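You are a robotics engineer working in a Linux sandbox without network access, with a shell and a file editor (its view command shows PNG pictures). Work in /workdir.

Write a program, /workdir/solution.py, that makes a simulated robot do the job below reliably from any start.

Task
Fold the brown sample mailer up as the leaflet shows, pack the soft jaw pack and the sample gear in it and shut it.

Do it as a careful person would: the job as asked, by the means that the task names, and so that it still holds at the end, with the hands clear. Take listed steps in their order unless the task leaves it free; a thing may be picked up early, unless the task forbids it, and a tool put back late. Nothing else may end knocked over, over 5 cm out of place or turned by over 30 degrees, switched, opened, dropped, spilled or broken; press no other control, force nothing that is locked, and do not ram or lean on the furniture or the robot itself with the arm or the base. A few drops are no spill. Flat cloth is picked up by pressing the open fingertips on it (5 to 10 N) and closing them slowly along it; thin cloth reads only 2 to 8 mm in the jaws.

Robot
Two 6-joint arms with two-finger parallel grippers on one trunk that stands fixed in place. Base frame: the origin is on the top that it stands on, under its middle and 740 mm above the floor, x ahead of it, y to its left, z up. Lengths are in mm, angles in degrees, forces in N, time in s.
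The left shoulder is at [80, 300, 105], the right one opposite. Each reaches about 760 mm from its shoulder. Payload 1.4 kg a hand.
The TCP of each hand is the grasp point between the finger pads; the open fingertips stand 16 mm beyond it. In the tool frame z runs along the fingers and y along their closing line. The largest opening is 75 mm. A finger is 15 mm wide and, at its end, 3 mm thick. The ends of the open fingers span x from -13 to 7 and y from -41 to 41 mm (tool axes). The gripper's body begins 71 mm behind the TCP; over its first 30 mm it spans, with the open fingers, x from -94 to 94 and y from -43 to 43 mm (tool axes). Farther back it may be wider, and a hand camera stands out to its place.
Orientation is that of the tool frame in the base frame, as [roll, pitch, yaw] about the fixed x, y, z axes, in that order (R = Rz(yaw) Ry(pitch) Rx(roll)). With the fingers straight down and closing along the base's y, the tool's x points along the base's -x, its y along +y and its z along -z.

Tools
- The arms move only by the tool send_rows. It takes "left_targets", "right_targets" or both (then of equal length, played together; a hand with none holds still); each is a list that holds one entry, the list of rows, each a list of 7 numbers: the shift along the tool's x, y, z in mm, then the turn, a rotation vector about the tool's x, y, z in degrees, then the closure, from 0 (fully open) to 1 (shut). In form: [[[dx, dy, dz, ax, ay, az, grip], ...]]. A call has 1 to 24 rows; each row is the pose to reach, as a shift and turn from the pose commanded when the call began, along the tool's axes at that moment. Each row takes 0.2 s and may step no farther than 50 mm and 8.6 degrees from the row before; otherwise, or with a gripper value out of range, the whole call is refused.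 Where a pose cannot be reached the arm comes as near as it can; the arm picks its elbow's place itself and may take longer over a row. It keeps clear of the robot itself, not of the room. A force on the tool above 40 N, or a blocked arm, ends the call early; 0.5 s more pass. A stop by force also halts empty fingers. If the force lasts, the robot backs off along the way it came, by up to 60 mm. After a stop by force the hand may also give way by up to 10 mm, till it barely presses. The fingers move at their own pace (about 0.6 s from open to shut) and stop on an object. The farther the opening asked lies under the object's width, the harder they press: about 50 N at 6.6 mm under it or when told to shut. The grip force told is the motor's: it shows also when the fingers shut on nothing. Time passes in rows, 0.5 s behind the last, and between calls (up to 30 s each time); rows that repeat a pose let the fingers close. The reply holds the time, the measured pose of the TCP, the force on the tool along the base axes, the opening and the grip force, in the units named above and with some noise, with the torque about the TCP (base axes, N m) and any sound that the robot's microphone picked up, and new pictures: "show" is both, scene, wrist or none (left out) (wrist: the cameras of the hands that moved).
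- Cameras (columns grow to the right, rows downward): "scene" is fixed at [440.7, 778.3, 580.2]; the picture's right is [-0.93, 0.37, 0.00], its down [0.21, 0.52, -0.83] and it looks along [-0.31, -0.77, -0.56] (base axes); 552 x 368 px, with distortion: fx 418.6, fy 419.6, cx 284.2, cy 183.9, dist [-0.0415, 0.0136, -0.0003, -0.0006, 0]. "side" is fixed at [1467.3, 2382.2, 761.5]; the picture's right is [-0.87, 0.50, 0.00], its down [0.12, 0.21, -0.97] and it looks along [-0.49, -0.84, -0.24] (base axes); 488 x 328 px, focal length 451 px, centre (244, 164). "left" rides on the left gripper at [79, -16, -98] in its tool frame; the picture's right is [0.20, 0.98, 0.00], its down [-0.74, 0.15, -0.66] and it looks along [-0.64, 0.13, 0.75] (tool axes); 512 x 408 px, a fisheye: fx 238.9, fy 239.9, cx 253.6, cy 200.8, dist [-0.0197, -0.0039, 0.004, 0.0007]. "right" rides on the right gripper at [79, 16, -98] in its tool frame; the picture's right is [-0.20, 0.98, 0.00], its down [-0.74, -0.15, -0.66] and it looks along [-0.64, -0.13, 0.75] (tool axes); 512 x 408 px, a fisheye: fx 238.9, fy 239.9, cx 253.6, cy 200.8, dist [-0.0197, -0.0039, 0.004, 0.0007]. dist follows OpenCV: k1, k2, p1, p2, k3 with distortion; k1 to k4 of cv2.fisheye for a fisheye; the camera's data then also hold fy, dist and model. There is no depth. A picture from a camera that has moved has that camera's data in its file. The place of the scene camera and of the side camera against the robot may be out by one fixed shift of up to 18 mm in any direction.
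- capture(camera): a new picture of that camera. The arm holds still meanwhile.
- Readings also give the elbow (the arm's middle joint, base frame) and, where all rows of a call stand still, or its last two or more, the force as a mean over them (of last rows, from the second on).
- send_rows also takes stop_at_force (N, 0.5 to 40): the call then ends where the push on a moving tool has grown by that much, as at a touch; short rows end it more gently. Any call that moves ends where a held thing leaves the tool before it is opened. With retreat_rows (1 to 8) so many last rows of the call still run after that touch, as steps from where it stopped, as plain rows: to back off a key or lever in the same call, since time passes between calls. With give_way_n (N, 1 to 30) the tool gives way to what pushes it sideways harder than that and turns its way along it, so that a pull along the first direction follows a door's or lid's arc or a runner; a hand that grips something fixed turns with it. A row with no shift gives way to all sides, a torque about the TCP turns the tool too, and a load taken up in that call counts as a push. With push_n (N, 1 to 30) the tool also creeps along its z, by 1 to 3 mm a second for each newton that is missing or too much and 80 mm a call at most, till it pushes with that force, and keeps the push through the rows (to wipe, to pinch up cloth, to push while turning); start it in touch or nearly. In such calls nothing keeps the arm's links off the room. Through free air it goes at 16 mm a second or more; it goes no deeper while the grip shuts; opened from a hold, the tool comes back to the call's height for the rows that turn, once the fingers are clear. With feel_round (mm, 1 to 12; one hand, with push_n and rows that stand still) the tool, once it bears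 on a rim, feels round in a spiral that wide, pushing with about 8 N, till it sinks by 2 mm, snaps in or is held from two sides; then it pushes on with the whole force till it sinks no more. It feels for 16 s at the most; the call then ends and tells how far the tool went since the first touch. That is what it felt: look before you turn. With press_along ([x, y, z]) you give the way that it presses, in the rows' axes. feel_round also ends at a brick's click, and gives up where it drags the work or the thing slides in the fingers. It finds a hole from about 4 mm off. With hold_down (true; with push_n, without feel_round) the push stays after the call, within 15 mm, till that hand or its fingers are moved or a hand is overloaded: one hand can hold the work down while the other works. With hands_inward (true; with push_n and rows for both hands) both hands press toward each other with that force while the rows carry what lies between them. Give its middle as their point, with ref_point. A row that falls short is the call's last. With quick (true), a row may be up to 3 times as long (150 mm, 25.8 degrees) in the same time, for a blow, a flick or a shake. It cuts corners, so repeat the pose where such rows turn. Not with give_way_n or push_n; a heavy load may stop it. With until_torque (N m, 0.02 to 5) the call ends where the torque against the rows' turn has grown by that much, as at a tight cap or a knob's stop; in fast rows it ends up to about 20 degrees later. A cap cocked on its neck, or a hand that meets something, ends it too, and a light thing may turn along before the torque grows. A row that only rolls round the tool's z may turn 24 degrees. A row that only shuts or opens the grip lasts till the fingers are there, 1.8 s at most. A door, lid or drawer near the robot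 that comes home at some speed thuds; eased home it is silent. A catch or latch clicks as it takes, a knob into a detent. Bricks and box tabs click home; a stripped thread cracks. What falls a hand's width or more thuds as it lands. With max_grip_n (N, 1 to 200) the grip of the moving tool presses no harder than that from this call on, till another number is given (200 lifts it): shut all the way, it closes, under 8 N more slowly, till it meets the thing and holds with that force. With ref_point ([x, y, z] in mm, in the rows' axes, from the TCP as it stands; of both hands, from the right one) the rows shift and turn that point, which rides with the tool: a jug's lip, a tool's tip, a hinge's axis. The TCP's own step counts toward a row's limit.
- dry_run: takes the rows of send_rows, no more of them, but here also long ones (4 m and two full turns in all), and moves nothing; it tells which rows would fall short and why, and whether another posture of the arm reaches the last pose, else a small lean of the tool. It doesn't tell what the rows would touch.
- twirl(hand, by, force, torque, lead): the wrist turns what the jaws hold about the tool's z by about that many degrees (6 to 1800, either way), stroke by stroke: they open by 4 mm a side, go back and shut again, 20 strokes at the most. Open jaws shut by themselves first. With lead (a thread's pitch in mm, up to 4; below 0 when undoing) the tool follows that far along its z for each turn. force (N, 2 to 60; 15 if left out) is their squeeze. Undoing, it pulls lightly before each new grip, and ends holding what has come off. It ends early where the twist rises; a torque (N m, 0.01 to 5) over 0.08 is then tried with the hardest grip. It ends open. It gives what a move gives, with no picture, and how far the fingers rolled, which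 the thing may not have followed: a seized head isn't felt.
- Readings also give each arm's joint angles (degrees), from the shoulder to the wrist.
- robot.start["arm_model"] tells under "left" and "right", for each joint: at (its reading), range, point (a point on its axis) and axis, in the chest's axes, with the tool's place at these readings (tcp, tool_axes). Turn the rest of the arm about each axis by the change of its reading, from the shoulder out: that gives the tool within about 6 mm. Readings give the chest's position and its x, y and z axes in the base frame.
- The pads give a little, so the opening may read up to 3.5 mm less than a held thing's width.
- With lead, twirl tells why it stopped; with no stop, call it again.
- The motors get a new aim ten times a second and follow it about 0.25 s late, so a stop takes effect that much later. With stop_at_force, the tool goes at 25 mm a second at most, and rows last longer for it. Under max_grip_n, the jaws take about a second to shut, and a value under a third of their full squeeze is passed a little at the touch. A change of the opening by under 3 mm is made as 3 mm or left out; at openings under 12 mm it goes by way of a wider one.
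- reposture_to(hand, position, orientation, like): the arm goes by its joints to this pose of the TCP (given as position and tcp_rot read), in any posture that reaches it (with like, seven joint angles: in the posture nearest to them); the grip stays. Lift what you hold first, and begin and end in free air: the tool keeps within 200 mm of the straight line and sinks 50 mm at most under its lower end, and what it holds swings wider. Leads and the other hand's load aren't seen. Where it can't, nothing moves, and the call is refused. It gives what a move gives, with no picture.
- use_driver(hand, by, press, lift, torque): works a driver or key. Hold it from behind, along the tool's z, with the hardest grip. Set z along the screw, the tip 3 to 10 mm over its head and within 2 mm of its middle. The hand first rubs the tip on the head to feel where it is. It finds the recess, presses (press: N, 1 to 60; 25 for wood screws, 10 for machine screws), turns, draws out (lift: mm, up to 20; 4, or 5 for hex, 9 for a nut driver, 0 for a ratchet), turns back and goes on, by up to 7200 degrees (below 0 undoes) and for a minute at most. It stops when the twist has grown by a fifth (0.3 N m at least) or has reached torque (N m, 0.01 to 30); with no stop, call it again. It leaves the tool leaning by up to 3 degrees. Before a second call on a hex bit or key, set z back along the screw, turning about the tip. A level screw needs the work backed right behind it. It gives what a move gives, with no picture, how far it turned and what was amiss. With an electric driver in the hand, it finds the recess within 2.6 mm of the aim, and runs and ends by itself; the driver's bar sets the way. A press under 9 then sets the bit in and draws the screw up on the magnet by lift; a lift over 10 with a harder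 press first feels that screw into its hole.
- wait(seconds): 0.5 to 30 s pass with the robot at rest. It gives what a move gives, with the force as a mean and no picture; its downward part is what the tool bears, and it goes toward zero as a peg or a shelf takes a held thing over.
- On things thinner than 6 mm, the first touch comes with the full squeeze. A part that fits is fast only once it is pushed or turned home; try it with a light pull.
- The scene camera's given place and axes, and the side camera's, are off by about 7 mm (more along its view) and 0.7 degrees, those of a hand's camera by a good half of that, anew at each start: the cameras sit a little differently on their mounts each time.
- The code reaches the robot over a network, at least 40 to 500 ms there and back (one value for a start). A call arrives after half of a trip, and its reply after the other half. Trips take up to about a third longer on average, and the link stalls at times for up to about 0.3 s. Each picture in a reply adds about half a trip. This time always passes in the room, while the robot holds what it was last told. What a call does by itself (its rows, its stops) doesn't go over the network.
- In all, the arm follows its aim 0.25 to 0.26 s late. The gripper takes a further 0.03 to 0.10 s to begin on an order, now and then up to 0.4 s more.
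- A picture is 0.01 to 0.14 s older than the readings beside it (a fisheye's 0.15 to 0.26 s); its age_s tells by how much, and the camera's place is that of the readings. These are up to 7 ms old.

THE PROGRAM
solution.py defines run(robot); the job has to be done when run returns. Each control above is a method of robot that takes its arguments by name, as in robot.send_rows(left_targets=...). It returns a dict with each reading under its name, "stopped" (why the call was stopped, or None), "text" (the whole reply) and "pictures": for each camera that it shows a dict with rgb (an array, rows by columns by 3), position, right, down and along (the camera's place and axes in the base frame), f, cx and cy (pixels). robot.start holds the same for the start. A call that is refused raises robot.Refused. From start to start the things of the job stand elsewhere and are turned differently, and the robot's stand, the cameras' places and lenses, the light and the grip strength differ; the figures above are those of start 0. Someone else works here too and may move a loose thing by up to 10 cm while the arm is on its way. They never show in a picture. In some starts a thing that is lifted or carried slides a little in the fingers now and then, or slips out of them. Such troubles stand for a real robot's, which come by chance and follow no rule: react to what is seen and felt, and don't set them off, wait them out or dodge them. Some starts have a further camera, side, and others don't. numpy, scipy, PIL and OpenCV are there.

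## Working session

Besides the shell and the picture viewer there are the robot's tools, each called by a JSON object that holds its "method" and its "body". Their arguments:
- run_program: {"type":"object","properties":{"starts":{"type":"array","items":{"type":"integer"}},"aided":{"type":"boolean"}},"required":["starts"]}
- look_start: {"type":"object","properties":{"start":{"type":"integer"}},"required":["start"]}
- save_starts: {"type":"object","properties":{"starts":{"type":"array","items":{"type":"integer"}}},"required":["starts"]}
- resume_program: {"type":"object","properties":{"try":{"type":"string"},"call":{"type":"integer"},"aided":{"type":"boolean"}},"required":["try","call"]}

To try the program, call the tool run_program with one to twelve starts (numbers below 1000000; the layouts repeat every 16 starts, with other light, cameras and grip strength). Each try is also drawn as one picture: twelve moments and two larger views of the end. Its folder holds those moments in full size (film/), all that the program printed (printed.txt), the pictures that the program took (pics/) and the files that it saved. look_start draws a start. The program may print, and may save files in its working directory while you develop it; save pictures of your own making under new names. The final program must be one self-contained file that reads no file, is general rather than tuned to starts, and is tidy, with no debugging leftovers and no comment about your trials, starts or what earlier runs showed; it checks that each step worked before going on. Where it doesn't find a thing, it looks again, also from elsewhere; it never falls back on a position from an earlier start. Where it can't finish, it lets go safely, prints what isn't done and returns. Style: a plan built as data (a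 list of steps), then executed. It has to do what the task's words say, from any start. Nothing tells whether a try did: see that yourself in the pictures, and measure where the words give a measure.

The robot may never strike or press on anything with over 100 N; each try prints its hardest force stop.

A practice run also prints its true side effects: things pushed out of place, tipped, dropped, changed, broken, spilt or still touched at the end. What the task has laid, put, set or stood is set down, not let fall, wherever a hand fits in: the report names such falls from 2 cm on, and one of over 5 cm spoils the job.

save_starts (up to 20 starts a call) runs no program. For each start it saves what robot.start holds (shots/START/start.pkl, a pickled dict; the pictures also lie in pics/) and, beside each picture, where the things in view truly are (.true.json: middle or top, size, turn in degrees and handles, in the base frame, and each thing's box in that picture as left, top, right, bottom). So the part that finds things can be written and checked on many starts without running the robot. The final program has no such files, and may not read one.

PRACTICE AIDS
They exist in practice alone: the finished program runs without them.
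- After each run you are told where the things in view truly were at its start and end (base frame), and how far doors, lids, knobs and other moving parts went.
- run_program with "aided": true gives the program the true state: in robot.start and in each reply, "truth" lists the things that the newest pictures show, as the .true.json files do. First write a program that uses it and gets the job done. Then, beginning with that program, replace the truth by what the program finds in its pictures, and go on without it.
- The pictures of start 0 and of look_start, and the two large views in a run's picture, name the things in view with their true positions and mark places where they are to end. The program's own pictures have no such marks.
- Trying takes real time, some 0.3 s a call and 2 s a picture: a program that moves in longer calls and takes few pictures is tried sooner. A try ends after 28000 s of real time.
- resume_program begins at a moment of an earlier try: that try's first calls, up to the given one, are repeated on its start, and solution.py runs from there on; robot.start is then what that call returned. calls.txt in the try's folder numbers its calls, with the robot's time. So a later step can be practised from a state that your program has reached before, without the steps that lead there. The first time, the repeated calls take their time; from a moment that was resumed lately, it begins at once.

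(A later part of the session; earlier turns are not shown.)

```bash
cd /workdir && cat src/kin.py src/cam.py src/model.py src/track.py
```

```text
import numpy as np
from scipy.spatial.transform import Rotation as Rot

SIDES = ("left", "right")
SIGN = {"left": 1.0, "right": -1.0}


def rot(axis, deg):
    axis = np.asarray(axis, float)
    return Rot.from_rotvec(axis / np.linalg.norm(axis) * np.radians(deg)).as_matrix()


def pose(R=np.eye(3), p=(0, 0, 0)):
    T = np.eye(4)
    T[:3, :3], T[:3, 3] = R, p
    return T


def rpy(R):
    return Rot.from_matrix(R[:3, :3]).as_euler("xyz", degrees=True)


def from_rpy(p, angles):
    return pose(Rot.from_euler("xyz", angles, degrees=True).as_matrix(), p)


X, Y, Z = np.eye(3)
LO = np.array([-148, -88, 2, -88, 2, -118.0])
HI = np.array([173, 118, 175, 88, 178, 118.0])


def fk(side, q, links=False):
    s = SIGN[side]
    T = pose(rot(Z, -s * q[0]), (60, 300 * s, 105)) @ pose(rot(Y, q[1]), (20, 0, 0))
    P = [T]
    T = T @ pose(rot(Y, q[2]), (0, 0, 264)); P.append(T)
    T = T @ pose(rot(Y, q[3]), (-60, 0, 245)); P.append(T)
    T = T @ pose(rot(X, -s * (q[4] - 90)), (0, 0, 74)); P.append(T)
    T = T @ pose(rot(Z, -s * q[5])); P.append(T)
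    T = T @ pose(p=(44, 0, 166.3))
    return (T, P) if links else T


def ik(side, T):
    s = SIGN[side]
    W = T[:3, 3] - T[:3, :3] @ (44, 0, 166.3) - (60, 300 * s, 105)
    yaw = np.degrees(np.arctan2(W[1], W[0]))
    R = rot(Z, -yaw) @ T[:3, :3]
    pitch = np.degrees(np.arctan2(R[0, 2], R[2, 2])) % 360
    swing = -np.degrees(np.arcsin(R[1, 2]))
    Q = (rot(Y, pitch) @ rot(X, swing)).T @ R
    roll = np.degrees(np.arctan2(Q[1, 0], Q[0, 0]))
    r = np.hypot(W[0], W[1]) - 20 - 74 * np.sin(np.radians(pitch))
    h = W[2] - 74 * np.cos(np.radians(pitch))
    a, b = 264.0, np.hypot(245, 60)
    c = (r * r + h * h - a * a - b * b) / (2 * a * b)
    if abs(c) > 1:
        return None
    bend = np.arccos(c)
    q2 = np.degrees(np.arctan2(r, h) - np.arctan2(b * np.sin(bend), a + b * np.cos(bend)))
    q3 = np.degrees(bend + np.arctan2(60, 245))
    return np.array([-s * yaw, q2, q3, pitch - q2 - q3, 90 - s * swing, -s * roll])


def jacobian(side, q, p=None):
    """Shift (mm) and turn (rad) of the point p (the TCP if None) per radian of each joint."""
    s = SIGN[side]
    T, P = fk(side, q, True)
    p = T[:3, 3] if p is None else p
    axes = [-s * Z, P[0][:3, 1], P[1][:3, 1], P[2][:3, 1], -s * P[3][:3, 0], -s * P[4][:3, 2]]
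    points = [np.array([60, 300 * s, 0])] + [F[:3, 3] for F in P]
    return np.array([np.r_[np.cross(a, p - o), a] for a, o in zip(axes, points)]).T
import cv2


class Cam:
    """A picture with its lens and its place (T: camera frame in the base frame)."""

    def __init__(self, pic):
        self.rgb = np.asarray(pic["rgb"])
        R = np.c_[pic["right"], pic["down"], pic["along"]]
        u, _, vt = np.linalg.svd(R)
        self.T = pose(u @ vt, pic["position"])
        self.f = np.array([pic["f"], pic.get("fy", pic["f"])], float)
        self.c = np.array([pic["cx"], pic["cy"]], float)
        self.k = np.zeros(5)
        k = np.asarray(pic.get("dist", []), float)
        self.k[:len(k)] = k
        self.fisheye = pic.get("model") == "fisheye"
        self.h, self.w = self.rgb.shape[:2]

    def pixel(self, P):
        """Pixels of points given in the camera's frame."""
        k = self.k
        if self.fisheye:
            r = np.maximum(np.hypot(P[..., 0], P[..., 1]), 1e-9)
            t = np.arctan2(r, P[..., 2])
            t2 = np.minimum(t * t, 2.5)
            xy = P[..., :2] * (t * (1 + t2 * (k[0] + t2 * (k[1] + t2 * (k[2] + t2 * k[3])))) / r)[..., None]
        else:
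            z = np.maximum(P[..., 2], 1e-3)
            x, y = P[..., 0] / z, P[..., 1] / z
            r2 = np.minimum(x * x + y * y, 2.0)
            g = 1 + r2 * (k[0] + r2 * (k[1] + r2 * k[4]))
            xy = np.stack([x * g + 2 * k[2] * x * y + k[3] * (r2 + 2 * x * x), y * g + k[2] * (r2 + 2 * y * y) + 2 * k[3] * x * y], -1)
        return xy * self.f + self.c

    def project(self, P, T=None):
        T = self.T if T is None else T
        return self.pixel((np.asarray(P, float) - T[:3, 3]) @ T[:3, :3])

    def ray(self, uv):
        """Unit rays in the camera's frame."""
        want = (np.asarray(uv, float) - self.c) / self.f
        xy = want.copy()
        for _ in range(8):
            if self.fisheye:
                t = np.maximum(np.linalg.norm(xy, axis=-1, keepdims=True), 1e-9)
                P = np.concatenate([xy * np.sin(t) / t, np.cos(t)], -1)
            else:
                P = np.concatenate([xy, np.ones_like(xy[..., :1])], -1)
            xy = xy + want - (self.pixel(P) - self.c) / self.f
        return P / np.linalg.norm(P, axis=-1, keepdims=True)

    def on_level(self, uv, z, T=None):
        T = self.T if T is None else T
        d = self.ray(uv) @ T[:3, :3].T
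        return T[:3, 3] + d * ((z - T[2, 3]) / d[..., 2:])
CARD = 3.0


def build_panels():
    """name: (parent, a point of the crease, the way out from it, outline on the flat blank)."""
    def whole(half):
        return half + [(x, -y) for x, y in reversed(half)]

    panels = {
        "base": (None, (0, 0), (1, 0), [(57, -98.3), (57, 98.3), (-57, 98.3), (-57, -98.3)]),
        "front": ("base", (57, 0), (1, 0), whole([(57, 95), (118, 95)])),
        "back": ("base", (-57, 0), (-1, 0), whole([(-57, 95), (-118.5, 95)])),
        "lid": ("back", (-118.5, 0), (-1, 0), whole([(-118.5, 87), (-228, 87)])),
        "tuck": ("lid", (-228, 0), (-1, 0), whole([(-228, 82.7), (-261.7, 82.5), (-271.5, 79.8), (-280.2, 70.9), (-283, 61)])),
    }
    ear = [(60.4, 95), (60.8, 145.8), (62, 147.7), (99.9, 147.7), (114.1, 122.7), (115.8, 95)]
    wing = [(-120.9, 87), (-123.6, 101), (-133.6, 115.1), (-150.9, 129.4), (-167.1, 139.2), (-203.1, 139.2), (-221.8, 87)]
    for side, s in SIGN.items():
        def put(name, parent, y, outline):
            panels[f"{side} {name}"] = (parent, (0, s * y), (0, s), [(a, s * b) for a, b in outline])

        put("outer", "base", 98.3, [(57.6, 98.3), (58, 159.5), (-58, 159.5), (-57.6, 98.3)])
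        put("top", f"{side} outer", 159.5, [(54, 159.5), (54, 166.3), (-54, 166.3), (-54, 159.5)])
        put("inner", f"{side} top", 166.3, [(54, 166.3), (51.1, 225.7), (-51.1, 225.7), (-54, 166.3)])
        put("front ear", "front", 95, ear)
        put("back ear", "back", 95, [(-a, b) for a, b in ear])
        put("wing", "lid", 87, wing)
    return {k: (p, np.array([*h, CARD / 2]), np.array([*u, 0.0]), np.array(o, float)) for k, (p, h, u, o) in panels.items()}


PANELS = build_panels()
NAMES = list(PANELS)


def folded(angles):
    """For each panel, what takes its points on the flat blank to their place in the mailer's frame."""
    out = {}
    for name, (parent, hinge, way, _) in PANELS.items():
        if parent is None:
            out[name] = np.eye(4)
        elif not angles.get(name):
            out[name] = out[parent]
        else:
            R = rot(np.cross(way, Z), angles[name])
            out[name] = out[parent] @ pose(R, hinge - R @ hinge)
    return out


def depth_inside(outline, xy):
    """How far points lie inside a convex outline (below 0 outside)."""
    d = np.roll(outline, -1, 0) - outline
    n = np.c_[-d[:, 1], d[:, 0]] / np.linalg.norm(d, axis=1)[:, None]
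    n *= np.sign(((outline.mean(0) - outline) * n).sum(1))[:, None]
    return (xy @ n.T - (outline * n).sum(1)).min(-1)


def build_edges(step=3.0):
    """Points on the cut edges of the blank: panel number, place, outward normal."""
    rows = []

    def add(i, a, b, inner):
        length = np.linalg.norm(b - a)
        n = np.array([b[1] - a[1], a[0] - b[0]]) / length
        n *= np.sign((a - inner) @ n)
        for t in np.arange(2.0, length - 1.5, step):
            rows.append((i, *(a + (b - a) * t / length), *n))

    for i, (name, (parent, _, _, outline)) in enumerate(PANELS.items()):
        for a, b in zip(outline, outline[1:]) if parent else ():
            add(i, a, b, outline.mean(0))
    for sx in (1, -1):
        for sy in (1, -1):
            slot = np.array([(18, 89.6), (18, 94.3), (42, 94.3), (42, 89.6), (18, 89.6)]) * (sx, sy)
            for a, b in zip(slot, slot[1:]):
                add(0, a, b, a + b - slot[:4].mean(0))
    rows = np.array(rows)
    index, xy, normal = rows[:, 0].astype(int), rows[:, 1:3], rows[:, 3:]
    joined = np.any([depth_inside(p[3], xy + 0.8 * normal) > 0 for p in PANELS.values()], 0) & (index > 0)
    notch = (xy[:, 0] > 110) & (abs(xy[:, 1]) < 12)
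    tab = (abs(xy[:, 1]) > 225) & (abs(abs(xy[:, 0]) - 30) < 12)
    keep = ~(joined | notch | tab)
    return index[keep], xy[keep], normal[keep]


EDGE_PANEL, EDGE_XY, EDGE_NORMAL = build_edges()
from scipy.ndimage import map_coordinates
from scipy.optimize import least_squares


def moved(T, p):
    return np.asarray(p, float) @ T[:3, :3].T + T[:3, 3]


def nudge(T, x):
    """T shifted by x[:3] (mm) and turned by x[3:] (degrees) in its own axes."""
    return T @ pose(Rot.from_rotvec(np.radians(x[3:6])).as_matrix(), x[:3])


def difference(A, B):
    """The nudge that takes A to B."""
    D = np.linalg.inv(A) @ B
    return np.r_[D[:3, 3], np.degrees(Rot.from_matrix(D[:3, :3]).as_rotvec())]


def sample(image, uv, outside=0.0):
    return map_coordinates(image, [uv[..., 1], uv[..., 0]], order=1, cval=outside)


class View(Cam):
    """A picture made ready for finding the card's edges in it."""

    def __init__(self, pic):
        super().__init__(pic)
        rgb = cv2.GaussianBlur(self.rgb.astype(np.float32), (0, 0), 0.6)
        value = rgb.max(2)
        rgb *= 210 / np.percentile(value, 90)
        self.brown = rgb[..., 0] - 0.5 * rgb[..., 1]
        dark = (rgb.max(2) < 88).astype(np.uint8)
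        dark = cv2.morphologyEx(dark, cv2.MORPH_OPEN, np.ones((5, 5), np.uint8))
        self.blind = cv2.dilate(dark, np.ones((7, 7), np.uint8)).astype(np.float32)


def edge_points(frames, eye, pick=slice(None), faces=None):
    """The cut edges of the folded card on the faces that the eye sees: places, outward normals, faces."""
    F = np.array([frames[n] for n in NAMES])[EDGE_PANEL[pick]]
    if faces is None:
        faces = np.where(((eye - F[:, :3, 3]) * F[:, :3, 2]).sum(1) > CARD / 2, CARD, 0.0)
    P = np.einsum("nij,nj->ni", F[:, :3, :3], np.c_[EDGE_XY[pick], faces]) + F[:, :3, 3]
    return P, np.einsum("nij,nj->ni", F[:, :3, :2], EDGE_NORMAL[pick]), faces


def hits(frames, eye, P):
    """Where the rays from the eye through P meet each panel, as a share of the way to P, and how deep in it."""
    share, depth = [], []
    for name in NAMES:
        back = np.linalg.inv(frames[name])
        e, p = moved(back, eye), moved(back, P)
        t = (e[2] - CARD / 2) / np.where(abs(e[2] - p[:, 2]) < 1e-6, 1e-6, e[2] - p[:, 2])
        share.append(t)
        depth.append(np.where(t > 0, depth_inside(PANELS[name][3], e[:2] + t[:, None] * (p[:, :2] - e[:2])), -99))
    return np.array(share), np.array(depth)


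def match_edges(view, T, angles, reach):
    """Seeks each visible edge across its course; T is the camera in the mailer's frame."""
    frames, eye = folded(angles), T[:3, 3]
    P, N, faces = edge_points(frames, eye)
    normals = np.array([frames[n][:3, 2] for n in NAMES])[EDGE_PANEL]
    uv = view.project(P, T)
    along = view.project(P + np.cross(N, normals), T) - uv
    n = np.c_[along[:, 1], -along[:, 0]] / np.maximum(np.linalg.norm(along, axis=1), 1e-6)[:, None]
    out = ((view.project(P + N, T) - uv) * n).sum(1)
    n *= np.sign(out)[:, None]
    share, depth = hits(frames, eye, P)
    other = np.arange(len(NAMES))[:, None] != EDGE_PANEL
    far = np.linalg.norm(P - eye, axis=1)
    hidden = (other & (depth > -1) & ((1 - share) * far > 5)).any(0)
    backed = (other & (depth > 1) & (share > 0.99)).any(0)
    seen = ~hidden & (abs(out) > 0.12) & (sample(view.blind, uv, 1.0) < 0.01)
    steps = np.arange(-reach - 2, reach + 2.01, 0.5)
    line = uv[:, None] + n[:, None] * steps[:, None]
    profile = sample(view.brown, line)
    slope = profile[:, :-4] - profile[:, 4:]
    slope = np.where(backed[:, None], 2.5 * abs(slope), slope)
    slope[sample(view.blind, line, 1.0)[:, 2:-2] > 0.01] = 0
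    j = (np.minimum(slope, 30 + 0.3 * slope) * (1 - 0.3 * (steps[2:-2] / reach) ** 2))[:, 1:-1].argmax(1) + 1
    a, b, c = (slope[np.arange(len(j)), j + k] for k in (-1, 0, 1))
    offset = steps[2:-2][j] + 0.5 * np.clip(0.5 * (a - c) / np.minimum(a - 2 * b + c, -1e-6), -1, 1)
    found = seen & (b > 18) & (a > 0) & (c > 0)
    return dict(seen=seen, found=found, at=uv + n * offset[:, None], normal=n, offset=offset, faces=faces, backed=backed)


def fit_card(view, state, cov, reaches):
    """Fits what state(x) gives, the camera in the mailer's frame and the folds, to the picture's edges."""
    x, prior = np.zeros(len(cov)), np.linalg.inv(cov)
    for reach in reaches:
        m = match_edges(view, *state(x), reach)
        ok = m["found"]

        def miss(x):
            T, angles = state(x)
            P = edge_points(folded(angles), None, ok, m["faces"][ok])[0]
            return ((view.project(P, T) - m["at"][ok]) * m["normal"][ok]).sum(1)

        soft, r = reach / 5, miss(x)
        J = np.array([(miss(x + 0.01 * e) - r) / 0.01 for e in np.eye(len(x))]).T
        for _ in range(5):
            w = 1 / (1 + (r / soft) ** 2) / (3 * soft) ** 2
            H = J.T @ (J * w[:, None]) + prior
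            x = x - np.linalg.solve(H, J.T @ (w * r) + prior @ x)
            r = miss(x)
    m = match_edges(view, *state(x), 2.5)
    good = m["found"] & (abs(m["offset"]) < 1.2)
    return dict(x=x, cov=np.linalg.inv(H), good=good, seen=m["seen"], score=good.sum() / max(m["seen"].sum(), 1), match=m)


def find_fingertips(view, mount, width):
    """Pixels of the two open fingertips; mount is the camera in the tool's frame."""
    grey = view.rgb.astype(np.float32).max(2)
    found = []
    for s in (1, -1):
        tip, root = view.project([(6, s * (width / 2 + 1.2), 15.5), (6, s * (width / 2 + 3), 0)], mount)
        way = (tip - root) / np.linalg.norm(tip - root)
        grid = np.stack(np.meshgrid(np.arange(-32, 32, 0.25), np.arange(-45, 28, 0.25)), -1)
        uv = tip + grid[..., :1] * (way[1], -way[0]) + grid[..., 1:] * way
        patch = sample(grey, uv)
        level = (np.percentile(patch[:40], 12) + np.median(patch[-120:])) / 2
        count, labels, stats, _ = cv2.connectedComponentsWithStats((patch < level).astype(np.uint8))
        if count < 2:
            return None
        finger = labels == 1 + stats[1:, cv2.CC_STAT_AREA].argmax()
        last = np.nonzero(finger.any(1))[0].max()
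        if not finger[0].any() or not 40 < last < len(patch) - 8:
            return None
        middle = int(round(np.nonzero(finger[last - 10:last + 1])[1].mean()))
        found.append(uv[last, middle])
    return np.array(found)
```

```bash
cd /workdir && cat src/belief.py src/rig.py
```

```text
FOLDS = NAMES[1:]
TIP = pose(p=(1.5, 0, 16))
inv = np.linalg.inv


def slopes(f, x, h=0.01):
    y = f(x)
    return np.array([(f(x + h * e) - y) / h for e in np.eye(len(x))]).T


class Belief:
    """A Kalman filter over each arm's hidden errors, the mailer's place and the angles of its folds."""

    JOINTS = {"left": slice(0, 6), "right": slice(18, 24)}
    STAND = {"left": slice(6, 12), "right": slice(24, 30)}
    MOUNT = {"left": slice(12, 18), "right": slice(30, 36)}
    PLACE, ANGLES = slice(36, 39), slice(39, None)

    def __init__(self, mounts):
        arm = [1, 0.5, 0.7, 2.5, 1.5, 1.7, 3, 3, 2, 0.2, 0.4, 0.5, 4, 4, 6, 0.4, 0.4, 0.4]
        self.P = np.diag(np.r_[arm, arm, 10, 10, 3, np.full(len(FOLDS), 0.2)] ** 2)
        self.x = np.zeros(len(self.P))
        for s in SIDES:
            self.x[self.STAND[s]] = (0, 0, -1.5, 0, -0.7, 0)
        self.mounts = mounts

    def mailer(self, x=None):
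        place = (self.x if x is None else x)[self.PLACE]
        return pose(rot(Z, place[2]), (place[0], place[1], 0))

    def angles(self):
        return dict(zip(FOLDS, self.x[self.ANGLES]))

    def tool(self, s, q, x=None):
        """Where the tool truly is when the joints read q."""
        x = self.x if x is None else x
        return nudge(np.eye(4), x[self.STAND[s]]) @ fk(s, q + x[self.JOINTS[s]])

    def joints(self, s, T):
        """What the joints read when the tool truly is at T."""
        q = ik(s, inv(nudge(np.eye(4), self.x[self.STAND[s]])) @ T)
        return None if q is None else q - self.x[self.JOINTS[s]]

    def mount(self, s, x=None):
        return nudge(self.mounts[s], (self.x if x is None else x)[self.MOUNT[s]])

    def eye(self, s, q, x=None):
        """The hand's camera in the mailer's frame."""
        return inv(self.mailer(x)) @ self.tool(s, q, x) @ self.mount(s, x)

    def measure(self, f, value, doubt):
        H = slopes(f, self.x)
        K = self.P @ H.T @ inv(H @ self.P @ H.T + np.diag(np.full(len(H), doubt) ** 2))
        self.x = self.x + K @ (value - f(self.x))
        self.P = self.P - K @ H @ self.P

    def see_fingertips(self, s, view, pixels, width):
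        tips = [(6, k * (width / 2 + 1.2), 15.5) for k in (1, -1)]
        self.measure(lambda x: view.project(tips, self.mount(s, x)).ravel(), pixels.ravel(), 0.4)

    def shake(self, mm, deg):
        """The mailer may have slid."""
        self.P[self.PLACE, self.PLACE] += np.diag([mm, mm, deg]) ** 2

    def expect(self, name, angle, doubt):
        i = self.ANGLES.start + FOLDS.index(name)
        self.x[i], self.P[i], self.P[:, i] = angle, 0, 0
        self.P[i, i] = doubt ** 2

    def fit(self, s, q, view):
        """Fits a picture of the mailer; accept() takes the result in."""
        T, angles = self.eye(s, q), self.x[self.ANGLES]
        H = slopes(lambda x: np.r_[difference(T, self.eye(s, q, x)), x[self.ANGLES]], self.x)
        S = H @ self.P @ H.T + np.diag(np.r_[[0.6] * 3, [0.25] * 3, [0.3] * len(FOLDS)] ** 2)
        spread = 1.5 * np.sqrt(np.trace(S[:3, :3])) + 4 * np.sqrt(np.trace(S[3:6, 3:6]))
        reaches = [r for r in (20, 12) if r < 2.5 * spread] + [7, 4, 2.5]

        def state(d):
            return nudge(T, d), dict(zip(FOLDS, angles + d[6:]))

        fit = fit_card(view, state, S, reaches)
        K = self.P @ H.T @ inv(S)
        return dict(fit, state=state(fit["x"]), mean=self.x + K @ fit["x"], spread=self.P - K @ (S - fit["cov"]) @ K.T)

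    def accept(self, fit):
        self.x, self.P = fit["mean"], fit["spread"]
from collections import namedtuple

STIFFNESS = np.array([80, 80, 80, 10, 10, 10.0])
FRICTION = np.array([0.2, 0.4, 0.4, 0.3, 0.3, 0.35])

# In the mailer's frame: the pose of the point between the fingertips, the opening, the force (N) and the torque (N m) to press with.
Aim = namedtuple("Aim", "T width load", defaults=[np.zeros((2, 3))])


class Trouble(Exception):
    pass


def between(A, B, t):
    turn = Rot.from_matrix(A[:3, :3].T @ B[:3, :3]).as_rotvec()
    return pose(A[:3, :3] @ Rot.from_rotvec(turn * t).as_matrix(), A[:3, 3] + (B[:3, 3] - A[:3, 3]) * t)


def apart(A, B):
    d = difference(A, B)
    return np.linalg.norm(d[:3]), np.linalg.norm(d[3:])


def hand(p, yaw, ahead=0.0, aside=0.0):
    """Fingertips at p, the camera looking along yaw; the fingers lean ahead, then to their left."""
    return pose(rot(Z, yaw) @ rot(X, aside) @ rot(Y, 180 - ahead), p)


def pressing(aim, force, at=None):
    """The aim with a further force, which acts at a point or else between the fingertips."""
    lever = np.zeros(3) if at is None else np.asarray(at) - aim.T[:3, 3]
    return aim._replace(load=aim.load + [force, np.cross(lever, force) / 1000])


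def shifted(aim, by):
    return aim._replace(T=pose(p=by) @ aim.T)


class Rig:
    """Moves the fingertips to true places in the mailer's frame, and keeps the belief up to date."""

    def __init__(self, robot):
        self.robot, self.last = robot, dict(robot.start)
        self.belief = Belief({s: inv(self.reading(s)) @ Cam(robot.start["pictures"][s]).T for s in SIDES})
        self.width = {s: self.last[s + "_gripper_width"] for s in SIDES}
        self.sent, self.goal, self.load, self.drag = {}, {}, {}, {}
        for s in SIDES:
            self.reset(s)

    def call(self, name, **args):
        reply = getattr(self.robot, name)(**args)
        self.last.update(reply)
        return reply

    def reading(self, s):
        return from_rpy(self.last[s + "_position"], self.last[s + "_tcp_rot"])

    def joints(self, s):
        return ik(s, self.reading(s))

    def tips(self, s):
        """Where the point between the fingertips is now, in the mailer's frame."""
        return inv(self.belief.mailer()) @ self.belief.tool(s, self.joints(s)) @ TIP

    def reset(self, s):
        """Makes the pose that the arm is in its commanded pose."""
        self.sent[s], self.goal[s] = self.reading(s), self.joints(s)
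        self.load[s], self.drag[s] = np.zeros((2, 3)), np.zeros(6)
        self.call("reposture_to", hand=s, position=self.sent[s][:3, 3].tolist(), orientation=rpy(self.sent[s]).tolist())

    def solve(self, s, T):
        q = self.belief.joints(s, self.belief.mailer() @ T @ inv(TIP))
        if q is None or (q < LO).any() or (q > HI).any():
            raise Trouble(f"the {s} hand cannot reach {T[:3, 3].round()} {q}")
        return q

    def aim(self, s):
        M = self.belief.mailer()
        return Aim(inv(M) @ self.belief.tool(s, self.goal[s]) @ TIP, self.width[s], self.load[s] @ M[:3, :3])

    def move(self, paths, mm=25, deg=6, by_joints=False, **options):
        """Plays a list of aims for each hand, in step with each other, at so many mm and degrees a row."""
        rows = {s: [] for s in paths}
        here = {s: self.aim(s) for s in paths}
        for k in range(max(len(p) for p in paths.values())):
            there = {s: p[min(k, len(p) - 1)] for s, p in paths.items()}
            spans = np.array([apart(here[s].T, there[s].T) for s in paths]) / (mm, deg)
            pushes = [np.linalg.norm(here[s].load - there[s].load) / 5 for s in paths]
            count = int(np.ceil(max(spans.max() * (1.3 if by_joints else 1), *pushes, 0.5)))
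            for s in paths:
                a, b = here[s], there[s]
                qa, qb = self.solve(s, a.T), self.solve(s, b.T)
                for t in np.arange(1, count + 1) / count:
                    q = qa + (qb - qa) * t if by_joints else self.solve(s, between(a.T, b.T, t))
                    load = (a.load + (b.load - a.load) * t) @ self.belief.mailer()[:3, :3].T
                    rows[s].append((self.command(s, q, load), b.width))
            here = there
        return self.send(rows, **options)

    def command(self, s, q, load):
        """The pose to command so that the soft joints come to q while the fingertips press with that load."""
        self.drag[s] = np.clip(self.drag[s] + (q - self.goal[s]) / 0.5, -1, 1)
        self.goal[s], self.load[s] = q, load
        torque = jacobian(s, q, (fk(s, q) @ TIP)[:3, 3]).T @ np.r_[load[0] / 1000, load[1]]
        return fk(s, np.clip(q + np.degrees(torque / STIFFNESS) + FRICTION * self.drag[s], LO + 0.5, HI - 0.5))

    def send(self, rows, **options):
        steps, before = {s: [] for s in rows}, dict(self.sent)
        for k in range(len(next(iter(rows.values())))):
            count = int(np.ceil(max(max(np.divide(apart(before[s], rows[s][k][0]), (140, 25) if options.get("quick") else (48, 8.4))) for s in rows) + 1e-6))
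            for s in rows:
                T, width = rows[s][k]
                steps[s] += [(between(before[s], T, t), width) for t in np.arange(1, count + 1) / count]
                before[s] = T
        for k in range(0, len(next(iter(steps.values()))), 24):
            targets = {}
            for s, part in steps.items():
                part = part[k:k + 24]
                targets[s + "_targets"] = [[[*difference(self.sent[s], T).tolist(), float(np.clip(1 - w / 75, 0, 1))] for T, w in part]]
                self.sent[s], self.width[s] = part[-1]
            reply = self.call("send_rows", **targets, **options)
            if reply["stopped"] or "out of reach" in reply["text"]:
                for s in rows:
                    self.reset(s)
                raise Trouble(reply["stopped"] or [line for line in reply["text"].split("\n") if "out of reach" in line][0])

    def grip(self, s, width, rows=2, **options):
        self.send({s: [(self.sent[s], width)] * rows}, **options)

    def picture(self, s):
        return View(self.call("capture", camera=s)["pictures"][s])

    def look(self, s, fingertips=False):
        view, width = self.picture(s), self.last[s + "_gripper_width"]
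        if fingertips:
            pixels = find_fingertips(view, self.belief.mount(s), width)
            if pixels is not None:
                self.belief.see_fingertips(s, view, pixels, width)
        fit = self.belief.fit(s, self.joints(s), view)
        if fit["score"] > 0.4:
            self.belief.accept(fit)
        return fit
```

```bash
cd /workdir && cat src/touch.py src/dbg.py src/prim.py src/e8.py; cat tools/mk.sh tools/plan.py
```

```text
CREASE = 1.05e-3 * np.pi / 180
RISE = np.arange(0, 52, 2.0)
FINGER = np.array([(x, y, -h) for h in RISE for x in np.linspace(-5.5 - np.interp(h, [0, 16, 36, 56], [0, 13, 31, 58]), 5.5, 8)
                   for y in (0, np.interp(h, [0, 16, 36, 56], [2.5, 6, 12, 21]))])


def mirrored(aim, g):
    """The aim for the mailer's left side (g = 1), or its mirror image for the right side (g = -1)."""
    S = np.diag([1, g, 1, 1.0])
    return Aim(S @ aim.T @ S, aim.width, aim.load * [(1, g, 1), (g, 1, g)])


def crease_torque(name, angle, rest=0.0):
    """What it takes (N m) to hold a crease at an angle; it yields, but springs back in part."""
    outline = PANELS[name][3]
    return CREASE * np.linalg.norm(outline[0] - outline[-1]) * min(angle - rest, 0.42 * angle + 7)


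def fold_force(frames, p, torques):
    """The least force at p that gives these torques about the creases."""
    levers = []
    for name in torques:
        _, hinge, way, _ = PANELS[name]
        levers.append(np.cross(frames[name][:3, :3] @ np.cross(way, Z), p - moved(frames[name], hinge)) / 1000)
    J = np.array(levers)
    return np.linalg.solve(J.T @ J + 0.006 ** 2 * np.eye(3), J.T @ list(torques.values()))


def touch(angles, name, point, turn, width=0.0, lead=1, rests=None, gap=0.0):
    """The aim at which a finger bears on the outer face of a flap near a point of it, and holds it at these angles."""
    frames = folded(angles)
    T = hand(moved(frames[name], (*point, 0)), *turn)
    fingers = [FINGER * (1, lead, 1)] + [FINGER * (1, -lead, 1)] * (width == 0)
    P = moved(inv(frames[name]) @ T, np.vstack(fingers))
    P = P[depth_inside(PANELS[name][3], P[:, :2]) > -0.5]
    deepest = P[P[:, 2].argmax()]
    T = pose(p=-frames[name][:3, 2] * (deepest[2] + gap)) @ T @ pose(p=(0, -lead * width / 2, 0))
    if rests is None:
        return Aim(T, width)
    at = moved(frames[name], (*deepest[:2], 0))
    return pressing(Aim(T, width), fold_force(frames, at, {n: crease_torque(n, angles[n], rests[n]) for n in rests}), at)
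import pickle, copy, os
np.set_printoptions(precision=1, suppress=True, linewidth=200)
LOG = []
MARKS = {}
TRUE = {}
SWAP = {"left": "right", "right": "left"}


def my_name(n):
    n = n.replace("brown sample mailer", "").strip()
    if not n: return "M"
    w = [SWAP.get(x, x) for x in n.split() if x != "wall"]
    if "wing" in w: w = [x for x in w if x != "lid"]
    if "tuck" in w: w = ["tuck"]
    return " ".join(w)


def short(n):
    return n if " " not in n else "".join(w[0] for w in n.split())


class Probe(Rig):
    tag = ""

    def call(self, name, **args):
        reply = Rig.call(self, name, **args)
        self.n = getattr(self, "n", 0) + 1
        self.truth(reply)
        LOG.append(dict(n=self.n, tag=self.tag, name=name, d={k: v for k, v in reply.items() if k != "arm_model"}, x=self.belief.x.copy(),
                        P=self.belief.P.copy() if reply.get("pictures") else None, sent=dict(self.sent), goal=dict(self.goal), mounts=self.belief.mounts))
        return reply

    def truth(self, reply):
        t = reply.get("truth") or []
        if isinstance(t, dict): t = t.get("things", t)
        if reply.get("pictures"):
            self.fresh = {my_name(x["name"]): x for x in t}
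            TRUE.update(self.fresh)

    def folds(self, least=1.0):
        F = getattr(self, "fresh", {})
        m = F.get("M")
        return (f"M{m['centre']} {m['yaw'] - 90} t{m['tilt']} " if m else "") + " ".join(f"{short(n)}={F[n]['now']:.0f}" for n in FOLDS if n in F and abs(F[n]["now"]) >= least)

    def cheat(self):
        for n in FOLDS:
            if n in self.fresh: self.belief.expect(n, self.fresh[n]["now"], 0.7)

    def say(self, tag, s=None):
        o = f"{self.n} {self.last['time']:.0f}s {tag}: "
        if s:
            T = self.tips(s); A = self.aim(s).T
            o += f"{s[0]} tip{T[:3, 3]} err{T[:3, 3] - A[:3, 3]} w{self.last[s + '_gripper_width']} gf{self.last[s + '_grasp_force']} F{np.array(self.last[s + '_contact_force']) @ self.belief.mailer()[:3, :3]} Q{(100 * np.array(self.last[s + '_torque']) @ self.belief.mailer()[:3, :3]).round().astype(int)} "
        snd = [l for l in self.last["text"].split("\n") if "sound" in l or "click" in l]
        print(o + self.folds(), *snd)

    def save(self):
        pickle.dump(LOG, open("log.pkl", "wb"))
        pickle.dump(MARKS, open("marks.pkl", "wb"))

    def mark(self, name):
        state = {k: v for k, v in self.__dict__.items() if k not in ("robot", "belief", "last")}
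        MARKS[name] = copy.deepcopy((state, self.belief.__dict__, {k: v for k, v in self.last.items() if k != "pictures"}))
        print("mark", name, self.n)

    @classmethod
    def resume(cls, robot, run, name):
        import glob
        state, belief, last = pickle.load(open(glob.glob(f"/workdir/runs/{run}*/marks.pkl")[0], "rb"))[name]
        r = cls.__new__(cls)
        r.__dict__.update(state); r.robot, r.last = robot, last
        r.belief = Belief.__new__(Belief); r.belief.__dict__.update(belief)
        return r

    def begin(self):
        self.truth(self.robot.start)
        m = TRUE["M"]
        self.belief.x[Belief.PLACE] = (*m["centre"][:2], m["yaw"] - 90)

    def calibrate(self):
        for k, (x, y, z, yaw, ahead, aside) in enumerate([(30, 170, 90, 80, 15, 0), (80, 150, 70, 115, 20, 15), (-10, 160, 70, 55, 10, -20), (60, 150, 60, 90, 25, 0)]):
            self.move({s: [Aim(hand((x, g * y, z), -g * yaw, ahead, g * aside), 75)] for s, g in SIGN.items()}, mm=40, deg=8, by_joints=True)
            for s in SIDES:
                f = self.look(s, k in (0, 3))
                if k == 3: print("cal", s, round(f["score"], 2), f["x"][:6])
def pinch(F, tilt, width, near, fn=0, ff=0, way=1, ask=None):
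    """F: frame on the crease, x outward, z up. The near fingertip at (near, 3)."""
    T = hand((near, 0, 3), 90 * way, 0, -way * tilt)
    u = np.array([np.cos(np.radians(tilt)), 0, np.sin(np.radians(tilt))])
    T[:3, 3] += u * (width / 2 + 1.25)
    a = pressing(Aim(F @ T, width if ask is None else ask), (0, 0, -fn), moved(F, (near, 0, 3)))
    return pressing(a, F[:3, :3] @ np.cross(u, Y) * ff, moved(F, (near, 0, 3) + u * width))


def up(a, z):
    return shifted(a, (0, 0, z))


def lift(r, s, name, F, L, way, t, grip=9, fn=14, ff=3, deg=7.9, near=-6):
    w = L - near - 1.25
    r.move({s: [up(r.aim(s), 20), up(pinch(F, -3, 75, near, way=way), 50)]}, by_joints=True)
    r.belief.shake(3, 1); r.look(s)
    r.move({s: [up(pinch(F, -3, w + 7, near, way=way), 8)]}, mm=15, max_grip_n=grip)
    r.move({s: [pinch(F, -3, w + 7, near, way=way), pinch(F, -3, w + 7, near, 4, -3, way)]}, mm=5)
    r.move({s: [pinch(F, -3, w, near, 5, -3, way, ask=w - 15)] * 5 + [pinch(F, -3, w, near, fn, -1, way, ask=w - 15)]})
    r.say("pinched " + name, s)
    r.move({s: [pinch(F, t, w - t / 20, near, fn, ff, way, ask=w - 15)]}, deg=deg, mm=60)
    r.picture(s); r.say(f"tilt {t}", s)
    r.move({s: [pinch(F, t, 75, near, 6, 0, way)] * 3})
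    r.move({s: [up(pinch(F, t, 75, near, way=way), 5), up(pinch(F, t - 10, 75, near, way=way), 40), up(pinch(F, 5, 75, near, way=way), 70)]})
    r.picture(s); r.say("free"); r.cheat()


def park(r, s):
    r.move({s: [Aim(hand((110, 380 * SIGN[s], 90), -50 * SIGN[s], 10), 75)]}, by_joints=True)


def finger(T, k, width, shut=False):
    """The aim that puts the inner face's end of finger k (+1, -1 along the tool's y) at T."""
    return Aim(T @ pose(p=(0, -k * width / 2, 0)), width)


def cs(a):
    return np.array([np.cos(np.radians(a)), 0, np.sin(np.radians(a))])
def run(robot):
    r = Probe.resume(robot, "013", "lifted")
    try:
        H = Aim(hand((-45, 60, 3), -90, 30), 75); F = pose(p=(57, -55, 0))
        def P(a, f=0, R=None, over=10, n=4.5):
            p = np.interp(a, [60, 110], [60, 54]) * cs(a) + (0, 0, 1.5) + 1.5 * cs(a - 90); p[2] -= np.interp(a, [60, 110], [over, -2])
            A = finger(F @ hand(p, 90, 30), -1, 75)
            return pressing(A, f * cs(a + 90) - (f > 0) * np.interp(a, [20, 55], [n, 0]) * cs(a), moved(F, p))
        def B(a, f):
            p = 52 * cs(a) + (0, 0, 1.5) + 1.5 * cs(a + 90)
            return pressing(finger(F @ hand(p, 90, 30), 1, 75), f * cs(a - 90), moved(F, p))
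        r.move({"left": [up(H, 40)], "right": [shifted(P(20), (15, 0, 50))]}, by_joints=True)
        r.move({"left": [up(H, 5), H, pressing(H, (0, 0, -18))]}, mm=10)
        rest = 18; out = []
        for top, hold in ((128, 6), (50, 0), (72, 0), (85, 0), (100, 6), (120, 0), (30, 0), (25, 6), (70, 0), (100, 6), (128, 6)):
            if top > rest:
                r.move({"right": [up(r.aim("right"), 20), shifted(P(rest - 3), (15, 0, 40)), shifted(P(rest - 3), (12, 0, 0))]}, mm=20)
                r.move({"right": [P(rest, 0.1)] * 2 + [P(a, 0.1 + (a - rest) / 35) for a in np.arange(rest, top, 10)] + [P(top, (top - rest) / 35)]}, mm=10)
                back = [P(a) for a in np.arange(top, max(rest, top * .45) - 10, -12)]; d = 15
            else:
                r.move({"right": [up(r.aim("right"), 20), shifted(B(rest, 0), (-12, 0, 40)), shifted(B(rest, 0), (-12, 0, 0))]}, mm=20)
                r.move({"right": [B(a, (rest - a) / 25) for a in np.linspace(rest, top, 5)]}, mm=10)
                back = [B(a, 0) for a in np.linspace(top, rest, 4)]; d = -12
            if hold: r.call("wait", seconds=hold)
            r.picture("left"); at = r.fresh["front"]["now"]
            r.move({"right": back + [shifted(back[-1], (d, 0, 0)), shifted(back[-1], (d, 0, 40))]}, mm=20)
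            r.picture("left"); rest = r.fresh["front"]["now"]; r.cheat()
            print(at, hold, "->", rest)
            if top == 128: r.belief.shake(3, 1); f = r.look("right")
    finally:
        r.save()
#!/bin/bash
# usage: mk.sh a b c -> solution.py from src/a.py src/b.py ...
cd /workdir; : > solution.py
for f in "$@"; do cat src/$f.py >> solution.py; printf '\n\n' >> solution.py; done
python3 -m py_compile solution.py
"""offline planning helpers"""
exec(open('/workdir/tools/common.py').read()); exec(open('/workdir/tools/geom.py').read())
exec(open('/workdir/src/rig.py').read()); exec(open('/workdir/src/prim.py').read())
import itertools
def body(s,a,M,margin=3):
    T=M@a.T@inv(TIP); q=ik(s,T)
    if q is None or (q<LO+margin).any() or (q>HI-margin).any(): return None
    return parts(s,T,1-a.width/75)
def place(x,y,yaw): return pose(rot(Z,yaw),(x,y,0))
def card_gap(P,M,angles,skip=()):
    """least distance of body points to the card: (fingers, rest), each (mm, part, panel)"""
    A,n=cloud(P); keep=A[:,2]<300; A,n=A[keep],n[keep]; F=folded(angles); fing=(n=='fp')|(n=='fm'); best=[(99,'',''),(99,'','')]
    for name in NAMES:
        p=moved(inv(M@F[name]),A); dz=abs(p[:,2]-1.5)-1.5; near=dz<60
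        if not near.any(): continue
        d=np.full(len(A),99.); d[near]=np.hypot(np.maximum(dz[near],0),np.maximum(-depth_inside(PANELS[name][3],p[near,:2]),0))
        for k,m in enumerate((fing,~fing)):
            if k==0 and name in skip: continue
            if m.any() and d[m].min()<best[k][0]: best[k]=(round(float(d[m].min()),1),str(n[m][d[m].argmin()]),name)
    return best
def own_base(P):
    A,n=cloud({k:v for k,v in P.items() if k not in('upper','fore')}); d=np.minimum(*[np.hypot(np.maximum(np.hypot(A[:,0]-60,A[:,1]-g*300)-45,0),np.maximum(A[:,2]-140,0)) for g in(1,-1)]); return d.min()
def self_gap(P):
    return gap({k:P[k] for k in('fp','fm','plate','cam')},{k:P[k] for k in('upper','fore')})[0]
def qof(s,a,M):
    return ik(s,M@a.T@inv(TIP))
def margin(s,a,M):
    q=qof(s,a,M)
    if q is None: return -99
    m=np.minimum(q-LO,HI-q); m[4]-=15; m[2]-=20
    return m.min()
_G=box((-284,-118),(-140,140),(0,0),8); _GRID={n:_G[depth_inside(PANELS[n][3],_G[:,:2])>-3] for n in NAMES}
def card_pole(M,angles):
    F=folded(angles); A=np.vstack([moved(M@F[n],_GRID[n]) for n in ('lid','tuck','left wing','right wing')])
    return (np.hypot(A[:,0],A[:,1])-np.where(A[:,2]<80,46,20)).min()
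def report(aims,angles,M,skip=()):
    o=[];B={}
    for s,a in aims.items():
        q=qof(s,a,M)
        if q is None: o.append(f'{s[0]}: unreachable'); continue
        P=B[s]=parts(s,M@a.T@inv(TIP),1-a.width/75); c=card_gap(P,M,angles,skip)
        o.append(f"{s[0]} q{q.round().astype(int)} m{margin(s,a,M):.0f} fl{floor(P)[0]:.0f} po{pole(P)[0]:.0f} ob{own_base(P):.0f} sg{self_gap(P):.0f} F{c[0][0]}:{c[0][2]} B{c[1][0]}:{c[1][1]}/{c[1][2]}")
    if len(B)==2: g=gap(B['left'],B['right']); o.append(f'hh{g[0]:.0f} {g[1]}/{g[2]}')
    return ' | '.join(o)
def score(aims,angles,M,skip=(),fing=False):
    """least of all margins (mm or deg)"""
    m=min(margin(s,a,M) for s,a in aims.items())
    if m<3: return m-50
    B={s:parts(s,M@a.T@inv(TIP),1-a.width/75) for s,a in aims.items()}
    for P in B.values():
        c=card_gap(P,M,angles,skip); m=min(m,floor(P)[0],pole(P)[0],own_base(P),self_gap(P),c[1][0],c[0][0]*3 if fing else 99)
    if len(B)==2: m=min(m,gap(B['left'],B['right'])[0]-8)
    return m
OTHER={'left':'right','right':'left'}
def best_variant(variants,M,floor_=0):
    best=(-99,None)
    for tag,keys in variants:
        if any(margin(s,a,M)<max(3,best[0]) for aims,_ in keys for s,a in aims.items()): continue
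        sc=99
        for aims,ang in keys:
            sc=min(sc,score(aims,ang,M))
            if sc<=max(best[0],floor_): break
        else: best=(round(sc),tag)
    return best
```

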